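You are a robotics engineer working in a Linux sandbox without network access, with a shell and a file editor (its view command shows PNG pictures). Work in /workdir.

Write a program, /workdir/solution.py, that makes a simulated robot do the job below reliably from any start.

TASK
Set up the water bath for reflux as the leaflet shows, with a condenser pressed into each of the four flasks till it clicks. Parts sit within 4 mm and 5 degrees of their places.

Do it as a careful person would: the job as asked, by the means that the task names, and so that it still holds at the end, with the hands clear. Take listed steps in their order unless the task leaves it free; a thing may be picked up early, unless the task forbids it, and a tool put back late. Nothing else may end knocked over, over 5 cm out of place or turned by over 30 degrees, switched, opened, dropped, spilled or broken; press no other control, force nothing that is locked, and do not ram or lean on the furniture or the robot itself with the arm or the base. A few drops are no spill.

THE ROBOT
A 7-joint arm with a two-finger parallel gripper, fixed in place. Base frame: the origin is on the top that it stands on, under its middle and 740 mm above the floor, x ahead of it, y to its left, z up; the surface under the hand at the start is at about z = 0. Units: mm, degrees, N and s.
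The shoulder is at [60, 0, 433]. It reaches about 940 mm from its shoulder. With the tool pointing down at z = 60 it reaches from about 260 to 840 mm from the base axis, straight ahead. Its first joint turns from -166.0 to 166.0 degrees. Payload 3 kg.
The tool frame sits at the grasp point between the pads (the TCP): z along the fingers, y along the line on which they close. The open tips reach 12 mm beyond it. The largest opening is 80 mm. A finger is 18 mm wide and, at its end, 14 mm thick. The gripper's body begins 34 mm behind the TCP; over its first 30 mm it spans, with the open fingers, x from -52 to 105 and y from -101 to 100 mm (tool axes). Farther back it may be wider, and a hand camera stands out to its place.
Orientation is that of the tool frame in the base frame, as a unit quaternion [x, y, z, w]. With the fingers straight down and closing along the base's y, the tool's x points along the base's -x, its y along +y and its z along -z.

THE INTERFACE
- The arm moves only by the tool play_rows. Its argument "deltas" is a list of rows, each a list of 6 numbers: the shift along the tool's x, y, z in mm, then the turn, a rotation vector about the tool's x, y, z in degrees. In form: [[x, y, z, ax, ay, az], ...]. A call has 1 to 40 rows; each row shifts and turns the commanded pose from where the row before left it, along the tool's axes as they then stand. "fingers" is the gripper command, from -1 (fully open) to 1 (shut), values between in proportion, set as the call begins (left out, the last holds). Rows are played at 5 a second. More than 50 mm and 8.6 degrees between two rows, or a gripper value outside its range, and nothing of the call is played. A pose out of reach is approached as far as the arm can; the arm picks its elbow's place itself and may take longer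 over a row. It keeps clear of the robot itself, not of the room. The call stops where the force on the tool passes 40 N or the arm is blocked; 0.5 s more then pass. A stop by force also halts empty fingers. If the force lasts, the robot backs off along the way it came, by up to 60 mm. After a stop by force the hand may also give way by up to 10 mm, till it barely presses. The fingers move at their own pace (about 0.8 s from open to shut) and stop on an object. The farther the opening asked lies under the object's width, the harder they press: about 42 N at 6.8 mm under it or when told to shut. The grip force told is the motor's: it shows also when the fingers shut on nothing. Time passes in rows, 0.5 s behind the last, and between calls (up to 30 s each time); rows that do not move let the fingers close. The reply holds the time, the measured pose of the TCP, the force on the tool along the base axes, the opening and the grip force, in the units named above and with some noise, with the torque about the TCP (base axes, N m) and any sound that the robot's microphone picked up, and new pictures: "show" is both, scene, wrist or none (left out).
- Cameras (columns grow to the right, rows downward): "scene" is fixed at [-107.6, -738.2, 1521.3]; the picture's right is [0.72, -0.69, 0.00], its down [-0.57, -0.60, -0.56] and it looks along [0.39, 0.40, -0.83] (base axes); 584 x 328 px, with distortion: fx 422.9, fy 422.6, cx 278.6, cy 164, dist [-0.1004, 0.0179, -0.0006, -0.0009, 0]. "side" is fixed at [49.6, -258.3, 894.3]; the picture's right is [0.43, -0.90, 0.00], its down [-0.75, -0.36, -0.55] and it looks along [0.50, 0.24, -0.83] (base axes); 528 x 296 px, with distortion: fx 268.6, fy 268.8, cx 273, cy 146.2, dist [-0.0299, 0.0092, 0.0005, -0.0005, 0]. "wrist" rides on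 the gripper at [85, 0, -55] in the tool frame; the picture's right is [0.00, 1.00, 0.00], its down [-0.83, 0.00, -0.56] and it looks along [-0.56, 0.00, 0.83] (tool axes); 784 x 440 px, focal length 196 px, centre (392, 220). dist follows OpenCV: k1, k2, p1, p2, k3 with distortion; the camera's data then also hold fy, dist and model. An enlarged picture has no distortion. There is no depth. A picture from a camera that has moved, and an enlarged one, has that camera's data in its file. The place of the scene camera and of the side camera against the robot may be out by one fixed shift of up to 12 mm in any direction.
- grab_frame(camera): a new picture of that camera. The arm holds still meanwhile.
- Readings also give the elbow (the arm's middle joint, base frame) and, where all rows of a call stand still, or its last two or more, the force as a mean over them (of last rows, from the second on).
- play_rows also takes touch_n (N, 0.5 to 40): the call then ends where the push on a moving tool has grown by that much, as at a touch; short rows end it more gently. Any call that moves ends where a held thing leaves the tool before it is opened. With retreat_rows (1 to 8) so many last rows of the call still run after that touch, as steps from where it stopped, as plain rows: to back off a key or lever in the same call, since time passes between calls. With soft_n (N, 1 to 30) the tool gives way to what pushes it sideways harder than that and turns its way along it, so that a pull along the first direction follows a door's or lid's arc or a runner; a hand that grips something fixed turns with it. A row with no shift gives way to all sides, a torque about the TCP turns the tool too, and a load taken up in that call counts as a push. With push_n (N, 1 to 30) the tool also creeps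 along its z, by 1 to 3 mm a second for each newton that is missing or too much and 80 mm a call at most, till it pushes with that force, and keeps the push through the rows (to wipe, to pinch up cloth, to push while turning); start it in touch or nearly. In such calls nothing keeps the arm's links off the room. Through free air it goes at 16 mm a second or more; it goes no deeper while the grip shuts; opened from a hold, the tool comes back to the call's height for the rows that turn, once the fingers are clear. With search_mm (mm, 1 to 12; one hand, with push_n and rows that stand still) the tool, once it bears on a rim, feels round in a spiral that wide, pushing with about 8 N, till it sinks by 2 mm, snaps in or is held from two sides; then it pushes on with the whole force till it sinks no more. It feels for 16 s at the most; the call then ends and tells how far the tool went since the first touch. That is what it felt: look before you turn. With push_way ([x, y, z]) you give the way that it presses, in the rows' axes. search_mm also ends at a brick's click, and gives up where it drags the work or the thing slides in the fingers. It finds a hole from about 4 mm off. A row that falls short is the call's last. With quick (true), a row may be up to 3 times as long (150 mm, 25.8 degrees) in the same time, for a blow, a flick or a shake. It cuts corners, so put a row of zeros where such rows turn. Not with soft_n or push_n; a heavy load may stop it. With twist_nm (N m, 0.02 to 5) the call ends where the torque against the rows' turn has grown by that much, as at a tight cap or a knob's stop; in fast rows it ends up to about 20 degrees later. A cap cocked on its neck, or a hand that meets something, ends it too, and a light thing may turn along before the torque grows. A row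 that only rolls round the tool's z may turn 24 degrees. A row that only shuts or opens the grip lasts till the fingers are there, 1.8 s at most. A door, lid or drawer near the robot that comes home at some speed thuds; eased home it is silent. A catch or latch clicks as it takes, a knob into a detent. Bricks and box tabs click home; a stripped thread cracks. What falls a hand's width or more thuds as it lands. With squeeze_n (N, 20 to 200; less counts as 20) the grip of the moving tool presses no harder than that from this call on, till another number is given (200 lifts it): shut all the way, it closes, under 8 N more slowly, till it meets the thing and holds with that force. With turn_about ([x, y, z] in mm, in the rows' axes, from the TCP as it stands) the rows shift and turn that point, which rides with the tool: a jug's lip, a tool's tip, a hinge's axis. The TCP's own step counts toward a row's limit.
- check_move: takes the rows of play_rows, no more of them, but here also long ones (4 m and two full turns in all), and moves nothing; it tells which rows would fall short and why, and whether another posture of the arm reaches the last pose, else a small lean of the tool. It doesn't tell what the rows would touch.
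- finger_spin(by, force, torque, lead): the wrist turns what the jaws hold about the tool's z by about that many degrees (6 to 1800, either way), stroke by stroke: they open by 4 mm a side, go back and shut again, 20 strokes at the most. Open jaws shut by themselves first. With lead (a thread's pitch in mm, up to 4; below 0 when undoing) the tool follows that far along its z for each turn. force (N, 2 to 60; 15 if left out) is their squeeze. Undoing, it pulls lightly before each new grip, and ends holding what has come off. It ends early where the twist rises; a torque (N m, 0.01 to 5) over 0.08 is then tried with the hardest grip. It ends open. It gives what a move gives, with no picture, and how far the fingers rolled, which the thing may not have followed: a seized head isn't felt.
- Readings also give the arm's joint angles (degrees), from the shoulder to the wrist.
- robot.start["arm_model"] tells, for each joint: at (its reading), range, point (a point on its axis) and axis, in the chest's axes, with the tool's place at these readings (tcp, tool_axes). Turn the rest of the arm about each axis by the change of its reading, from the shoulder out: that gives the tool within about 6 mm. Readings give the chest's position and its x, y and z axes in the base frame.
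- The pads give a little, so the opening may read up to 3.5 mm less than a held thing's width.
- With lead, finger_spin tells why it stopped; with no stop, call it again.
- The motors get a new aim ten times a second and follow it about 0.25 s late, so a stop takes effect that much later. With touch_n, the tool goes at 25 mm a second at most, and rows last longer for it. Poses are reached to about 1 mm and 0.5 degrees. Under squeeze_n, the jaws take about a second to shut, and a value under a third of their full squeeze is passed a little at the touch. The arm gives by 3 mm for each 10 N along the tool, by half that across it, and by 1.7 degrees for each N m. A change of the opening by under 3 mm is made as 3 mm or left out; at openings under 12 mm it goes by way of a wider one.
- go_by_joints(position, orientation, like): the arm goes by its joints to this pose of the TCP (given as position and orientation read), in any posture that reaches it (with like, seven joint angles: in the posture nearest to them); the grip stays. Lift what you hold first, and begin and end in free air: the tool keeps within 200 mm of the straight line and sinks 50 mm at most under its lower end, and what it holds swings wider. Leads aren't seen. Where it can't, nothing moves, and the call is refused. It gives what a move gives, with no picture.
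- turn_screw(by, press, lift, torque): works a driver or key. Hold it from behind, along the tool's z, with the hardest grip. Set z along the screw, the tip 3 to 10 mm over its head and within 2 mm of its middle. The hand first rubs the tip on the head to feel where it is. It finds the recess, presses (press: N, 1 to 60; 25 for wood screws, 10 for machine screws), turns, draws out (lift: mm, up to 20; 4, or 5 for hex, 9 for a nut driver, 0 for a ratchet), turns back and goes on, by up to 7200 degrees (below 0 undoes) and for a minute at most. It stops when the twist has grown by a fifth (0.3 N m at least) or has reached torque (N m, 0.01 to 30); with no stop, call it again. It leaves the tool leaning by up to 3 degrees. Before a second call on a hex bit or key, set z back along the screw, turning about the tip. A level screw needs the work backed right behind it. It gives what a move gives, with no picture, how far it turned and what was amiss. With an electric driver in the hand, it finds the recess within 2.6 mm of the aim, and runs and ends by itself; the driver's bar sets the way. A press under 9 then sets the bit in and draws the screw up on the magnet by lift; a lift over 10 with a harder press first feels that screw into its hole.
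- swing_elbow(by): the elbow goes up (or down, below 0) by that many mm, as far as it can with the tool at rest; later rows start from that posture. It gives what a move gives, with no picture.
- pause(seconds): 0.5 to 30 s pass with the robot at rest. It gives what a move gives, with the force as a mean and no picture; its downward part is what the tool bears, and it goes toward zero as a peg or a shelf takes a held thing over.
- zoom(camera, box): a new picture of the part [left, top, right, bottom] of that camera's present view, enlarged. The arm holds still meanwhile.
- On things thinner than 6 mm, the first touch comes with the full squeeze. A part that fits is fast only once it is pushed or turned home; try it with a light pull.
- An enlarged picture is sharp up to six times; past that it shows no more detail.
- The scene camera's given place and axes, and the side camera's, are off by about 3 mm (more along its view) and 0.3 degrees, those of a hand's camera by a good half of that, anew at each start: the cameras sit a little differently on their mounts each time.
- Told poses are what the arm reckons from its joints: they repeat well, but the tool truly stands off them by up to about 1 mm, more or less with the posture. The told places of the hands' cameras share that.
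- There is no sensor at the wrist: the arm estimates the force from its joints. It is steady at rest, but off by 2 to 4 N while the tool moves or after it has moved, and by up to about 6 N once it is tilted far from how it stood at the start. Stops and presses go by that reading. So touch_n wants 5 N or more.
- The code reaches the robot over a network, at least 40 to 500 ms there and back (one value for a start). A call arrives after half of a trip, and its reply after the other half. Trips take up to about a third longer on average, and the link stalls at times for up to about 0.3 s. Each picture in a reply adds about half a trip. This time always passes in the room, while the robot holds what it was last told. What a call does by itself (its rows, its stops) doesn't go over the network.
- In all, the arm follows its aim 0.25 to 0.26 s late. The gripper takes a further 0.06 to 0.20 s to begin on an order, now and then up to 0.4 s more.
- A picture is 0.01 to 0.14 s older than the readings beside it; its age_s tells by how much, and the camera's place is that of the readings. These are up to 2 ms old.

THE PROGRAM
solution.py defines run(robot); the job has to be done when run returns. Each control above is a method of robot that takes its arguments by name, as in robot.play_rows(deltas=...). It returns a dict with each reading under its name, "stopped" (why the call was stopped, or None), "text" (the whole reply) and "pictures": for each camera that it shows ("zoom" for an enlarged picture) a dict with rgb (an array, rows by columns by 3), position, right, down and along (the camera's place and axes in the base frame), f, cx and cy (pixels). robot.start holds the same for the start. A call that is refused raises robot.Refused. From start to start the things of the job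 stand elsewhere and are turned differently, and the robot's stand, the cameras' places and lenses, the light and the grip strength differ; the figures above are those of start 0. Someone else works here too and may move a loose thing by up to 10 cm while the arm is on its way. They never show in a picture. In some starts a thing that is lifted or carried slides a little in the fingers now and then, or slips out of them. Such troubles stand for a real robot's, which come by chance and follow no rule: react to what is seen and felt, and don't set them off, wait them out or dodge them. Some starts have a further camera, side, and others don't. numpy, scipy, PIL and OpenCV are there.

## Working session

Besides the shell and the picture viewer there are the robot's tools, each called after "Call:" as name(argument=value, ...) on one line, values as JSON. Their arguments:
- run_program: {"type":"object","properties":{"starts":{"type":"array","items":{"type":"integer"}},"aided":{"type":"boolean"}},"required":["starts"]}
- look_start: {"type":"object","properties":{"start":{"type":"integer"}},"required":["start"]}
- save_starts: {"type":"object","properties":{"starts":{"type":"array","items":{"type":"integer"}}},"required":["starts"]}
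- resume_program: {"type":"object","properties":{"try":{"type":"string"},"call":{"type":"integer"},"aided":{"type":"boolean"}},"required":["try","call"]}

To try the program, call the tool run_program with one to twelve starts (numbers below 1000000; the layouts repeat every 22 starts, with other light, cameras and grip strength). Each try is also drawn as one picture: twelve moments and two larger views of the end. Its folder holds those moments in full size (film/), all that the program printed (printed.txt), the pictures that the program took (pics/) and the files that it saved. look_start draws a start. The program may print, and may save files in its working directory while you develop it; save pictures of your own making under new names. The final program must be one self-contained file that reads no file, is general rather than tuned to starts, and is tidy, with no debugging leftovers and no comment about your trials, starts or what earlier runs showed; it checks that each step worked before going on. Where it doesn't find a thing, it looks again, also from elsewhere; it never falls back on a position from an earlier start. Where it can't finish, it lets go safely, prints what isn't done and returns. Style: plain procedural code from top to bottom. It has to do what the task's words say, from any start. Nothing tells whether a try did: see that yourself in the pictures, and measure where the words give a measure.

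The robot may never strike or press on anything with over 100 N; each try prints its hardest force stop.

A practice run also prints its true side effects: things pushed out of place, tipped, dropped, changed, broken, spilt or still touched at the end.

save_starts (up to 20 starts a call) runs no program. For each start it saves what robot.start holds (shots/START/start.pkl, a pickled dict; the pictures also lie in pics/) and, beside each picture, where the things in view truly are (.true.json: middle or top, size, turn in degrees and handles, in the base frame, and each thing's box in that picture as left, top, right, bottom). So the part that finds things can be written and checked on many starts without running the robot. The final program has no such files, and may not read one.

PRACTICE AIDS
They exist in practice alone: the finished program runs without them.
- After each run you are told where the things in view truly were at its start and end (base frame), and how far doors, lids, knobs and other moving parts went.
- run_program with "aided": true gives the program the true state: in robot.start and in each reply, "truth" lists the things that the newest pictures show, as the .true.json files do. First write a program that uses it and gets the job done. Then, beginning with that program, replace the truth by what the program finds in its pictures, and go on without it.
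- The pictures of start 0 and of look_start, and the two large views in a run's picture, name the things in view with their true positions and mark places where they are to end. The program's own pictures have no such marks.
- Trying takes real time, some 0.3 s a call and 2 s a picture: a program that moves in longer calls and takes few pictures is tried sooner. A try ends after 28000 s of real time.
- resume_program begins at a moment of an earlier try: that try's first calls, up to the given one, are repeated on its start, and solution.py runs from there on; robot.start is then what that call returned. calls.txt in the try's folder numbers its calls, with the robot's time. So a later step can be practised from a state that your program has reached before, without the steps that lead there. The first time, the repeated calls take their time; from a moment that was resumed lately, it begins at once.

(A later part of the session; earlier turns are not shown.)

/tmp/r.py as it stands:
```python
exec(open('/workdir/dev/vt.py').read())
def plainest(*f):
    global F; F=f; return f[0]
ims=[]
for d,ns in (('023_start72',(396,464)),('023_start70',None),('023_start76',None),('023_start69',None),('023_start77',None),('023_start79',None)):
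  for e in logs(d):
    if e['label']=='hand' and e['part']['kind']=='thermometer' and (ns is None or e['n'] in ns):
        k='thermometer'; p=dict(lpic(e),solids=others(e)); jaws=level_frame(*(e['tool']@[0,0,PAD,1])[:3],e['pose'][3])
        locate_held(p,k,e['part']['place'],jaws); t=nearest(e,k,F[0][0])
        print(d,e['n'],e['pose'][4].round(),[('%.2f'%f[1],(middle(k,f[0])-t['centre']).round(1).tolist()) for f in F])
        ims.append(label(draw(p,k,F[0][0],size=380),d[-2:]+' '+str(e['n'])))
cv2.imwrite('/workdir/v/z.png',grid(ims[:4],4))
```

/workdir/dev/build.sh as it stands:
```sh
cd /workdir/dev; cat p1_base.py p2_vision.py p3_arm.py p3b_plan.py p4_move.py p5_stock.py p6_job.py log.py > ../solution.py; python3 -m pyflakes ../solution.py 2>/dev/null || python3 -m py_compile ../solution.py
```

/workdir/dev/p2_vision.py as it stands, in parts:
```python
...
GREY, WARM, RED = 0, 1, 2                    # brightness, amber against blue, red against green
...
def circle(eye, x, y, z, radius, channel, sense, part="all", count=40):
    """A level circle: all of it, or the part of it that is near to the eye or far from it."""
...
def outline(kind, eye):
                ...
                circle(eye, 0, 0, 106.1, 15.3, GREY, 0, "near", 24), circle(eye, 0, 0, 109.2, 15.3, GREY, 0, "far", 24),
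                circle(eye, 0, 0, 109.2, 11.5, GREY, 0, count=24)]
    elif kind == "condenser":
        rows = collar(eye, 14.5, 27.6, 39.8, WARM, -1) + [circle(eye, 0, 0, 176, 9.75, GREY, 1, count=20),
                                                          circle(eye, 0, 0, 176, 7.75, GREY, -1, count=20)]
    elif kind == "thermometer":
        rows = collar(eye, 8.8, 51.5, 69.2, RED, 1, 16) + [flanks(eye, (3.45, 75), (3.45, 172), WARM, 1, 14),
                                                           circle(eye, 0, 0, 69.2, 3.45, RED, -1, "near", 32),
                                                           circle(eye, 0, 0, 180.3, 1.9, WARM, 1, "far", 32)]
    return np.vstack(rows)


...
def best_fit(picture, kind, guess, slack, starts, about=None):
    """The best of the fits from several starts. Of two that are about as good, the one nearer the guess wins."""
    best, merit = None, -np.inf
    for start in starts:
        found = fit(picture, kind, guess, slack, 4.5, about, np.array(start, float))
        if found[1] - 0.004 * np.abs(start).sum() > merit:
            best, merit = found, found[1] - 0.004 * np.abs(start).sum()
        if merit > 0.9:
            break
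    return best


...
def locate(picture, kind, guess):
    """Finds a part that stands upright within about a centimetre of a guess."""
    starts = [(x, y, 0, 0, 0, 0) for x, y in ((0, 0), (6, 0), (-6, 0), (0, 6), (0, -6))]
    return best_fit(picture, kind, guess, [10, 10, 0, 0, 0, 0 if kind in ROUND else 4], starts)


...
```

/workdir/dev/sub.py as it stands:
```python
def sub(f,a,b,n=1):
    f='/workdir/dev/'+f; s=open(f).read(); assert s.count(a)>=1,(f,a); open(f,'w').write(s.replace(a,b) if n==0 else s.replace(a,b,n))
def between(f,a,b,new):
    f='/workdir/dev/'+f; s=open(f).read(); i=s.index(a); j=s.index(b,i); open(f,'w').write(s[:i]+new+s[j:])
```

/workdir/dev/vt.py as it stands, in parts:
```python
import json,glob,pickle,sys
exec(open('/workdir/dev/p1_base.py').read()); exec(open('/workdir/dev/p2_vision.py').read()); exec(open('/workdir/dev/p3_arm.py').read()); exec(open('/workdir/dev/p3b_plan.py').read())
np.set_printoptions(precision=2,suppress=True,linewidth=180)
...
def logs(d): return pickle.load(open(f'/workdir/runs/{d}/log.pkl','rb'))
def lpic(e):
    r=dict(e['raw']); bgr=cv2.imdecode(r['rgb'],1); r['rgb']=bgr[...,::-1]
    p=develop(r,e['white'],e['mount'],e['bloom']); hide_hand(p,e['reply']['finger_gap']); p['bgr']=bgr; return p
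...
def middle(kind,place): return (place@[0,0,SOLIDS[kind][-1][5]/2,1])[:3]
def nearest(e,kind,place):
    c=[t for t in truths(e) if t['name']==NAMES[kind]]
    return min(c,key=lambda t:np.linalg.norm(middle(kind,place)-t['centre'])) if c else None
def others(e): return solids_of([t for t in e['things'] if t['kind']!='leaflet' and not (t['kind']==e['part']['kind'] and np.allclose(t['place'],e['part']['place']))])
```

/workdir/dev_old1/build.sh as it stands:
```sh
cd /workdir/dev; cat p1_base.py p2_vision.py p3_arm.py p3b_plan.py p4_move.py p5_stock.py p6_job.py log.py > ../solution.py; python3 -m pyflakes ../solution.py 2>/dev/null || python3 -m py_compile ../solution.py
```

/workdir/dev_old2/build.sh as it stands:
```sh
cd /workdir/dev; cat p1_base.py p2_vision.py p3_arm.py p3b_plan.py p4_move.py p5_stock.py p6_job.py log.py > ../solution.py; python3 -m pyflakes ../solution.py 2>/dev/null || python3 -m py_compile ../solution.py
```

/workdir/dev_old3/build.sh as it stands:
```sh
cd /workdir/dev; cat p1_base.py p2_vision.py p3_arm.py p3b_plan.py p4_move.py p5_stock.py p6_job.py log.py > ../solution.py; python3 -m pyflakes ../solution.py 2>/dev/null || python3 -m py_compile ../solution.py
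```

```bash
cd /workdir && cat > /tmp/e9.py <<'EOF'
exec(open('/workdir/dev/sub.py').read())
sub('p2_vision.py','circle(eye, 0, 0, 180.3, 1.9, WARM, 1, "far", 32)]','circle(eye, 0, 0, 180.3, 1.9, WARM, 1, "far", 72 if eye[2] > 195 else 4)]')
sub('p2_vision.py','''        if found[1] - 0.004 * np.abs(start).sum() > merit:
            best, merit = found, found[1] - 0.004 * np.abs(start).sum()
''','''        worth = found[1] - min(0.004 * np.abs(start).sum(), 0.06)
        if worth > merit:
            best, merit = found, worth
''')
EOF
python3 /tmp/e9.py; export OMP_NUM_THREADS=1 OPENBLAS_NUM_THREADS=1; sed -i "s/for d,ns in .*/for d,ns in [('023_start72',(396,464))]+[(x.split('\/')[-1],None) for x in sorted(glob.glob('runs\/023*')+glob.glob('runs\/019*')) if '72' not in x]:/" /tmp/r.py; python3 /tmp/r.py;  cat > dev/h3.py <<'EOF'
exec(open('/workdir/dev/vt.py').read())
for d in sorted(sum((glob.glob('/workdir/runs/'+a) for a in sys.argv[1:]),[])):
    out=d[-2:]
    for e in logs(d.split('/')[-1]):
        if e['label'] in('hover','after') and e['truth'] and e['part']['kind']=='thermometer':
            k=e['part']['kind']; p=dict(lpic(e),solids=others(e))
            place,score,_=locate(p,k,e['part']['place'])
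            t=nearest(e,k,place); err=middle(k,place)-t['centre']; old=middle(k,e['place'])-t['centre']
            out+=' %s %.2f/%.2f %.1f/%.1f'%(e['label'],score,e['score'],np.hypot(*err[:2]),np.hypot(*old[:2]))
    print(out)
EOF
python3 dev/h3.py '023_*' '019_start4*'
```

```text
023_start72 396 0.0 [('0.21', [-0.4, -0.5, 27.3]), ('0.44', [-10.0, 4.3, 28.3]), ('0.91', [2.2, -1.9, -5.4]), ('0.79', [-2.8, 0.6, 6.4])]
023_start72 464 0.0 [('0.87', [0.2, -0.6, -0.7]), ('0.95', [-0.3, -0.3, -0.8]), ('0.92', [1.5, -1.2, -3.1]), ('0.95', [1.3, -1.1, -2.8])]
019_start44 314 14.0 [('0.63', [-0.4, 0.5, -0.7]), ('0.91', [-0.4, 0.3, -0.9]), ('0.94', [-0.5, 1.6, -1.9]), ('0.94', [-0.5, 1.6, -2.0])]
019_start46 343 19.0 [('0.89', [0.5, 0.7, 1.2]), ('0.91', [0.5, 0.7, 1.2]), ('0.90', [1.5, -1.3, 4.2]), ('0.90', [-0.1, 2.0, -1.1])]
019_start47 321 30.0 [('0.93', [-1.4, -0.3, -0.4]), ('0.94', [-1.2, -0.2, -0.5]), ('0.94', [-1.9, -0.5, -0.8]), ('0.94', [-1.7, -0.4, -1.3])]
019_start48 337 14.0 [('0.95', [0.9, 0.5, -1.0]), ('0.92', [1.0, 0.7, -0.2]), ('0.95', [0.9, 0.5, -1.2]), ('0.93', [1.2, 1.2, -1.5])]
019_start56 373 14.0 [('0.67', [-0.9, -0.1, -0.5]), ('0.92', [-0.9, -0.5, -0.5]), ('0.94', [-1.1, 0.8, -1.5]), ('0.94', [-1.0, 0.7, -1.4])]
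019_start59 318 30.0 [('0.93', [-0.7, 0.3, 0.7]), ('0.93', [-0.8, 0.3, 0.7]), ('0.94', [-1.5, -0.1, -0.3]), ('0.94', [-1.9, -0.2, -0.8])]
019_start61 334 0.0 [('0.95', [-0.5, 0.1, 0.0]), ('0.94', [-0.0, 0.3, -0.0]), ('0.93', [-2.1, -0.4, -2.8]), ('0.94', [-1.5, -0.1, -2.0])]
019_start62 326 19.0 [('0.91', [-1.0, 1.0, -0.4]), ('0.92', [-0.8, 0.7, -0.4]), ('0.91', [-1.7, 1.6, -1.3]), ('0.92', [-1.4, 1.3, -1.0])]
019_start64 317 19.0 [('0.92', [-0.7, -0.9, 0.9]), ('0.95', [-0.7, -0.7, 0.1]), ('0.95', [-1.1, 0.4, -0.8]), ('0.95', [-1.1, 0.3, -0.8])]
019_start65 326 7.0 [('0.95', [-0.4, 0.1, -0.3]), ('0.95', [-0.6, -0.0, -0.2]), ('0.95', [-0.0, 0.2, -0.7]), ('0.95', [0.1, 0.3, -0.9])]
023_start67 324 7.0 [('0.93', [-0.4, -0.6, 0.2]), ('0.93', [-0.4, -0.6, 0.2]), ('0.93', [0.1, 0.0, -1.0]), ('0.88', [0.0, -0.1, -1.5])]
023_start68 343 19.0 [('0.93', [-0.7, -0.3, 0.1]), ('0.93', [-0.8, -0.1, 0.2]), ('0.93', [0.1, -1.1, 1.3]), ('0.93', [-0.9, -0.1, -0.0])]
023_start69 325 30.0 [('0.92', [-0.1, 0.8, 0.0]), ('0.92', [-0.2, 0.8, 0.1]), ('0.94', [-0.9, 0.6, -1.1]), ('0.94', [-1.3, 0.5, -1.5])]
023_start70 316 14.0 [('0.92', [-1.0, 0.1, 0.2]), ('0.92', [-1.0, -0.0, 0.1]), ('0.92', [-1.1, -0.6, 1.2]), ('0.92', [-0.9, 1.1, -1.3])]
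023_start71 340 7.0 [('0.83', [0.5, -0.7, 0.2]), ('0.89', [0.4, -0.7, 0.1]), ('0.90', [0.1, -0.9, 1.0]), ('0.84', [1.5, -0.3, -1.7])]
023_start73 325 14.0 [('0.93', [-1.5, 1.2, 0.5]), ('0.93', [-1.5, 1.0, 0.4]), ('0.93', [-1.5, 0.7, 1.2]), ('0.93', [-1.5, 2.1, -0.8])]
023_start74 325 0.0 [('0.71', [-1.9, -0.1, -0.3]), ('0.94', [-2.4, 0.1, -0.6]), ('0.93', [-0.5, -0.9, -3.0]), ('0.92', [-0.9, -0.7, -2.6])]
023_start75 339 27.0 [('0.92', [0.3, 1.1, 0.7]), ('0.92', [0.2, 1.0, 0.8]), ('0.94', [-0.7, 0.8, -0.7]), ('0.81', [-6.6, -0.8, -10.2])]
023_start76 328 33.0 [('0.92', [-1.2, -0.3, -0.5]), ('0.92', [-1.1, -0.2, -0.5]), ('0.92', [-0.6, -0.1, 0.3]), ('0.93', [-1.7, -0.4, -1.2])]
023_start77 323 30.0 [('0.93', [-0.5, -0.1, 0.7]), ('0.93', [-0.5, -0.1, 0.7]), ('0.94', [-0.6, 0.7, -0.2]), ('0.94', [-0.6, 1.0, -0.7])]
023_start79 325 -56.0 [('0.84', [-0.6, 2.2, -0.6]), ('0.88', [-0.6, 2.0, -0.6]), ('0.69', [-0.6, 2.2, 6.8]), ('0.85', [-0.5, 2.1, -6.4])]
44 hover 0.96/0.95 0.6/0.7 after 0.88/0.82 0.9/0.9
46 hover 0.95/0.94 1.4/1.3 after 0.84/0.84 1.2/1.6
47 hover 0.95/0.94 1.3/1.3 after 0.86/0.83 2.3/2.3
48 hover 0.95/0.94 3.2/3.0 after 0.86/0.83 1.0/1.0
67 hover 0.96/0.95 0.3/0.3 after 0.86/0.82 1.1/1.1
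68 hover 0.95/0.95 1.7/1.7 hover 0.96/0.95 1.3/1.3 after 0.86/0.83 0.6/0.6
69 hover 0.95/0.94 1.3/1.3 after 0.86/0.83 0.2/0.2
70 hover 0.95/0.94 0.8/0.8 after 0.86/0.82 0.5/0.5
71 hover 0.95/0.94 1.0/1.0 after 0.86/0.82 0.5/0.5
72 hover 0.95/0.94 0.6/0.6 hover 0.95/0.94 0.4/0.5 after 0.86/0.83 0.6/0.7
73 hover 0.96/0.95 1.1/1.1 after 0.86/0.83 1.8/1.9
74 hover 0.95/0.94 1.7/1.7 after 0.85/0.81 2.1/2.1
75 hover 0.96/0.95 1.5/1.5 after 0.86/0.83 0.9/0.9
76 hover 0.96/0.95 1.7/1.6 after 0.87/0.84 0.8/0.9
77 hover 0.94/0.93 0.2/0.4 after 0.90/0.85 0.9/1.0
79 hover 0.61/0.73 1.7/1.7 after 0.60/0.52 2.8/1.5
```

```bash
cd /workdir && sh dev/build.sh && rm -rf dev_old4 && cp -r dev dev_old4
```

```text
(no output)
```

Call:
run_program(starts=[23,63,69,72], aided=true)

```text
start 23: the program ran to its end; ended at 780 s after 491 calls; force stops 0; side effects: none; picture: runs/025_start23/film.png
truly, at the start (base frame, mm): flask rack middle [56.0, 318.0, 36.0], turned 51.0 degrees; bath cover middle [239.0, 156.0, 18.0], turned 47.0 degrees; reflux flask middle [456.0, 473.0, 55.0], turned -108.0 degrees; cover ring middle [404.0, 248.0, 12.0], turned -141.0 degrees; reflux flask middle [515.0, 586.0, 55.0], turned -99.0 degrees; cover ring middle [464.0, 327.0, 12.0], turned -135.0 degrees; reflux flask middle [614.0, 661.0, 55.0], turned -140.0 degrees; cover ring middle [570.0, 401.0, 12.0], turned -134.0 degrees; reflux flask middle [724.0, 564.0, 55.0], turned -145.0 degrees; cover ring middle [638.0, 483.0, 12.0], turned -144.0 degrees; bath thermometer middle [466.0, 710.0, 101.0], turned -155.0 degrees; air condenser middle [280.0, 625.0, 124.0], turned -155.0 degrees; air condenser middle [325.0, 645.0, 124.0], turned -155.0 degrees; air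 condenser middle [371.0, 666.0, 124.0], turned -155.0 degrees; air condenser middle [416.0, 687.0, 124.0], turned -155.0 degrees; leaflet middle [86.0, 673.0, 133.0], turned 43.0 degrees
truly, at the end (base frame, mm): flask rack middle [305.0, 418.0, 62.0], turned 45.0 degrees; bath cover middle [304.0, 418.0, 117.0], turned 45.0 degrees; reflux flask middle [304.0, 479.0, 85.0], turned -50.0 degrees; cover ring middle [367.0, 419.0, 115.0], turned -124.0 degrees; reflux flask middle [367.0, 417.0, 85.0], turned -81.0 degrees; cover ring middle [304.0, 481.0, 115.0], turned -112.0 degrees; reflux flask middle [243.0, 418.0, 85.0], turned 14.0 degrees; cover ring middle [242.0, 417.0, 115.0], turned -105.0 degrees; reflux flask middle [303.0, 355.0, 85.0], turned -51.0 degrees; cover ring middle [304.0, 357.0, 115.0], turned -128.0 degrees; bath thermometer middle [250.0, 472.0, 148.0], turned -150.0 degrees; air condenser middle [304.0, 479.0, 202.0], turned -163.0 degrees; air condenser middle [367.0, 417.0, 202.0], turned -170.0 degrees; air condenser middle [243.0, 418.0, 202.0], turned -155.0 degrees; air condenser middle [303.0, 355.0, 202.0], turned -163.0 degrees

start 63: the program ran to its end; ended at 780 s after 479 calls; force stops 0; side effects: none; picture: runs/025_start63/film.png
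truly, at the start (base frame, mm): flask rack middle [248.0, 191.0, 36.0], turned 12.0 degrees; bath cover middle [264.0, -40.0, 18.0], turned 3.0 degrees; reflux flask middle [690.0, 25.0, 55.0], turned 157.0 degrees; cover ring middle [458.0, -94.0, 12.0], turned 167.0 degrees; reflux flask middle [792.0, 84.0, 55.0], turned 164.0 degrees; cover ring middle [561.0, -88.0, 12.0], turned 177.0 degrees; reflux flask middle [919.0, 24.0, 55.0], turned -179.0 degrees; cover ring middle [676.0, -116.0, 12.0], turned -173.0 degrees; reflux flask middle [822.0, -10.0, 55.0], turned -180.0 degrees; cover ring middle [780.0, -115.0, 12.0], turned -173.0 degrees; bath thermometer middle [870.0, 191.0, 101.0], turned 176.0 degrees; air condenser middle [665.0, 207.0, 124.0], turned 176.0 degrees; air condenser middle [715.0, 203.0, 124.0], turned 176.0 degrees; air condenser middle [765.0, 199.0, 124.0], turned 176.0 degrees; air condenser middle [815.0, 196.0, 124.0], turned 176.0 degrees
truly, at the end (base frame, mm): flask rack middle [509.0, 80.0, 62.0], turned 0.0 degrees; bath cover middle [511.0, 80.0, 117.0], turned 0.0 degrees; reflux flask middle [552.0, 123.0, 85.0], turned -146.0 degrees; cover ring middle [466.0, 123.0, 115.0], turned -163.0 degrees; reflux flask middle [553.0, 37.0, 85.0], turned 178.0 degrees; cover ring middle [554.0, 124.0, 115.0], turned -174.0 degrees; reflux flask middle [466.0, 35.0, 85.0], turned -91.0 degrees; cover ring middle [554.0, 36.0, 115.0], turned -158.0 degrees; reflux flask middle [466.0, 125.0, 85.0], turned -161.0 degrees; cover ring middle [466.0, 36.0, 115.0], turned -159.0 degrees; bath thermometer middle [511.0, 156.0, 148.0], turned -108.0 degrees; air condenser middle [552.0, 123.0, 202.0], turned 171.0 degrees; air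 condenser middle [553.0, 37.0, 202.0], turned 133.0 degrees; air condenser middle [466.0, 125.0, 202.0], turned 177.0 degrees; air condenser middle [466.0, 35.0, 202.0], turned 166.0 degrees

start 69: the program ran to its end; ended at 937 s after 508 calls; force stops 0; side effects: none; picture: runs/025_start69/film.png
truly, at the start (base frame, mm): flask rack middle [257.0, 181.0, 36.0], turned -8.0 degrees; bath cover middle [259.0, -41.0, 18.0], turned -3.0 degrees; reflux flask middle [691.0, 66.0, 55.0], turned -155.0 degrees; cover ring middle [439.0, -84.0, 12.0], turned 156.0 degrees; reflux flask middle [795.0, 18.0, 55.0], turned -164.0 degrees; cover ring middle [562.0, -108.0, 12.0], turned -165.0 degrees; reflux flask middle [887.0, 39.0, 55.0], turned -179.0 degrees; cover ring middle [676.0, -67.0, 12.0], turned -169.0 degrees; reflux flask middle [921.0, -84.0, 55.0], turned -165.0 degrees; cover ring middle [804.0, -107.0, 12.0], turned -177.0 degrees; bath thermometer middle [932.0, 166.0, 101.0], turned 177.0 degrees; air condenser middle [727.0, 176.0, 124.0], turned 177.0 degrees; air condenser middle [777.0, 174.0, 124.0], turned 177.0 degrees; air condenser middle [827.0, 171.0, 124.0], turned 177.0 degrees; air condenser middle [877.0, 169.0, 124.0], turned 177.0 degrees; leaflet middle [456.0, 398.0, 133.0], turned -1.0 degrees
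truly, at the end (base frame, mm): flask rack middle [510.0, 79.0, 62.0], turned 0.0 degrees; bath cover middle [511.0, 80.0, 117.0], turned 0.0 degrees; reflux flask middle [552.0, 124.0, 85.0], turned -118.0 degrees; cover ring middle [467.0, 124.0, 115.0], turned -175.0 degrees; reflux flask middle [552.0, 36.0, 85.0], turned 169.0 degrees; cover ring middle [554.0, 124.0, 115.0], turned -140.0 degrees; reflux flask middle [467.0, 123.0, 85.0], turned -93.0 degrees; cover ring middle [554.0, 37.0, 115.0], turned -158.0 degrees; reflux flask middle [466.0, 35.0, 85.0], turned -70.0 degrees; cover ring middle [467.0, 37.0, 115.0], turned -164.0 degrees; bath thermometer middle [511.0, 157.0, 148.0], turned -2.0 degrees; air condenser middle [552.0, 124.0, 202.0], turned 177.0 degrees; air condenser middle [552.0, 36.0, 202.0], turned 138.0 degrees; air condenser middle [467.0, 123.0, 202.0], turned -178.0 degrees; air condenser middle [466.0, 35.0, 202.0], turned -174.0 degrees
 44   90s TROUBLE text=stopped in row 2: the held thing left the tool; the commanded pose is now the measured 
134  273s TROUBLE text=it is not where it was

start 72: the program ran to its end; ended at 795 s after 481 calls; force stops 0; side effects: none; picture: runs/025_start72/film.png
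truly, at the start (base frame, mm): flask rack middle [290.0, 184.0, 36.0], turned -4.0 degrees; bath cover middle [270.0, -43.0, 18.0], turned -8.0 degrees; reflux flask middle [667.0, 62.0, 55.0], turned 168.0 degrees; cover ring middle [448.0, -93.0, 12.0], turned -179.0 degrees; reflux flask middle [774.0, 76.0, 55.0], turned -163.0 degrees; cover ring middle [552.0, -84.0, 12.0], turned -166.0 degrees; reflux flask middle [918.0, 123.0, 55.0], turned 156.0 degrees; cover ring middle [681.0, -50.0, 12.0], turned -169.0 degrees; reflux flask middle [937.0, -11.0, 55.0], turned -168.0 degrees; cover ring middle [826.0, -53.0, 12.0], turned 145.0 degrees; bath thermometer middle [787.0, 214.0, 101.0], turned 175.0 degrees; air condenser middle [583.0, 232.0, 124.0], turned 175.0 degrees; air condenser middle [632.0, 228.0, 124.0], turned 175.0 degrees; air condenser middle [682.0, 223.0, 124.0], turned 175.0 degrees; air condenser middle [732.0, 219.0, 124.0], turned 175.0 degrees
truly, at the end (base frame, mm): flask rack middle [511.0, 80.0, 62.0], turned 0.0 degrees; bath cover middle [511.0, 80.0, 117.0], turned 0.0 degrees; reflux flask middle [554.0, 124.0, 85.0], turned -138.0 degrees; cover ring middle [465.0, 124.0, 115.0], turned -149.0 degrees; reflux flask middle [555.0, 35.0, 85.0], turned -164.0 degrees; cover ring middle [554.0, 125.0, 115.0], turned -142.0 degrees; reflux flask middle [467.0, 123.0, 85.0], turned -141.0 degrees; cover ring middle [555.0, 37.0, 115.0], turned -160.0 degrees; reflux flask middle [466.0, 36.0, 85.0], turned -79.0 degrees; cover ring middle [467.0, 36.0, 115.0], turned 155.0 degrees; bath thermometer middle [510.0, 156.0, 148.0], turned 177.0 degrees; air condenser middle [554.0, 124.0, 202.0], turned 165.0 degrees; air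 condenser middle [555.0, 35.0, 202.0], turned 111.0 degrees; air condenser middle [467.0, 123.0, 202.0], turned 171.0 degrees; air condenser middle [466.0, 36.0, 202.0], turned 161.0 degrees
```

```bash
cd /workdir; awk '($1>=160 && $1<=180)' runs/014_start23/log.txt | cut -c1-150; cat > /tmp/r.py <<'EOF'
exec(open('/workdir/dev/vt.py').read())
for e in logs('014_start23'):
    if e['n']==174:
        for t in e['things']: print({k:(v if not hasattr(v,'shape') else v[:3,3].round()) for k,v in t.items()})
        print(e.keys()); break
EOF
python3 /tmp/r.py
```

```text
162  230s after flask true[368, 418, 85] tilt0 err[1.5, -1.2, 0.0] lean 0.0 moved[1.4, 0.3, 0.0] togoal[1.9, -0.7, 0.0] score=0.63 shown=1.0
166  236s stock ho1 ra0 co1 fl2 ri4
166  236s plan grip=[53.0, 23.0, 93.0, 5.0] cost=44.71 want=[49.0, 53.0, 1.0, 50.0, 1.0, 54.0, -4.0]
170  242s hover flask true[709, 672, 55] tilt0 err[-85.7, -5.9, 0.0] lean 0.0 moved[8.0, 5.3, 0.0] score=0.08 shown=0.82
170  242s TROUBLE text=it is not where it was
176  250s stock ho1 ra0 co1 fl2 ri4
176  250s plan grip=[217.0, -30.0, 93.0, 5.0] cost=41.79 want=[41.0, 50.0, -2.0, 58.0, -1.0, 42.0, -176.0]
180  260s hover flask true[724, 564, 55] tilt0 err[2.1, 0.6, 0.0] lean 0.0 moved[1.6, 1.0, 0.0] score=0.91 shown=1.0
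```

```bash
cd /workdir; ls; wc -l dev/*.py solution.py; cat dev/build.sh
```

```text
__pycache__
dev
dev_old1
dev_old2
dev_old3
dev_old4
log.txt
pics
runs
shots
solution.py
start0
summary.txt
v
    25 dev/c1.py
    15 dev/c2.py
    20 dev/c3.py
    37 dev/c4.py
    13 dev/e1.py
    29 dev/e2.py
    32 dev/e3.py
    20 dev/e4.py
    21 dev/e5.py
     9 dev/full.py
    80 dev/g1.py
    14 dev/g2.py
     8 dev/g3.py
    13 dev/g4.py
    25 dev/g5.py
    16 dev/g6.py
    27 dev/g7.py
    15 dev/h1.py
    13 dev/h2.py
    10 dev/h3.py
    47 dev/lib0.py
    95 dev/log.py
    10 dev/m1.py
    20 dev/m2.py
    28 dev/m3.py
    11 dev/m4.py
    20 dev/m5.py
     6 dev/m6.py
    12 dev/mont.py
   100 dev/p1_base.py
   412 dev/p2_vision.py
   182 dev/p3_arm.py
   175 dev/p3b_plan.py
   124 dev/p4_move.py
   115 dev/p5_stock.py
   400 dev/p6_job.py
    26 dev/q1.py
    16 dev/q2.py
    14 dev/q3.py
    26 dev/q4.py
    20 dev/q5.py
    14 dev/q6.py
     5 dev/r1.py
    21 dev/r2.py
    17 dev/r3.py
    10 dev/r4.py
    13 dev/r5.py
     8 dev/r6.py
    35 dev/rect.py
     9 dev/show.py
     9 dev/show2.py
     8 dev/state.py
     4 dev/sub.py
    37 dev/t1.py
    39 dev/vt.py
    18 dev/x1.py
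  1603 solution.py
  4151 total
cd /workdir/dev; cat p1_base.py p2_vision.py p3_arm.py p3b_plan.py p4_move.py p5_stock.py p6_job.py log.py > ../solution.py; python3 -m pyflakes ../solution.py 2>/dev/null || python3 -m py_compile ../solution.py
```

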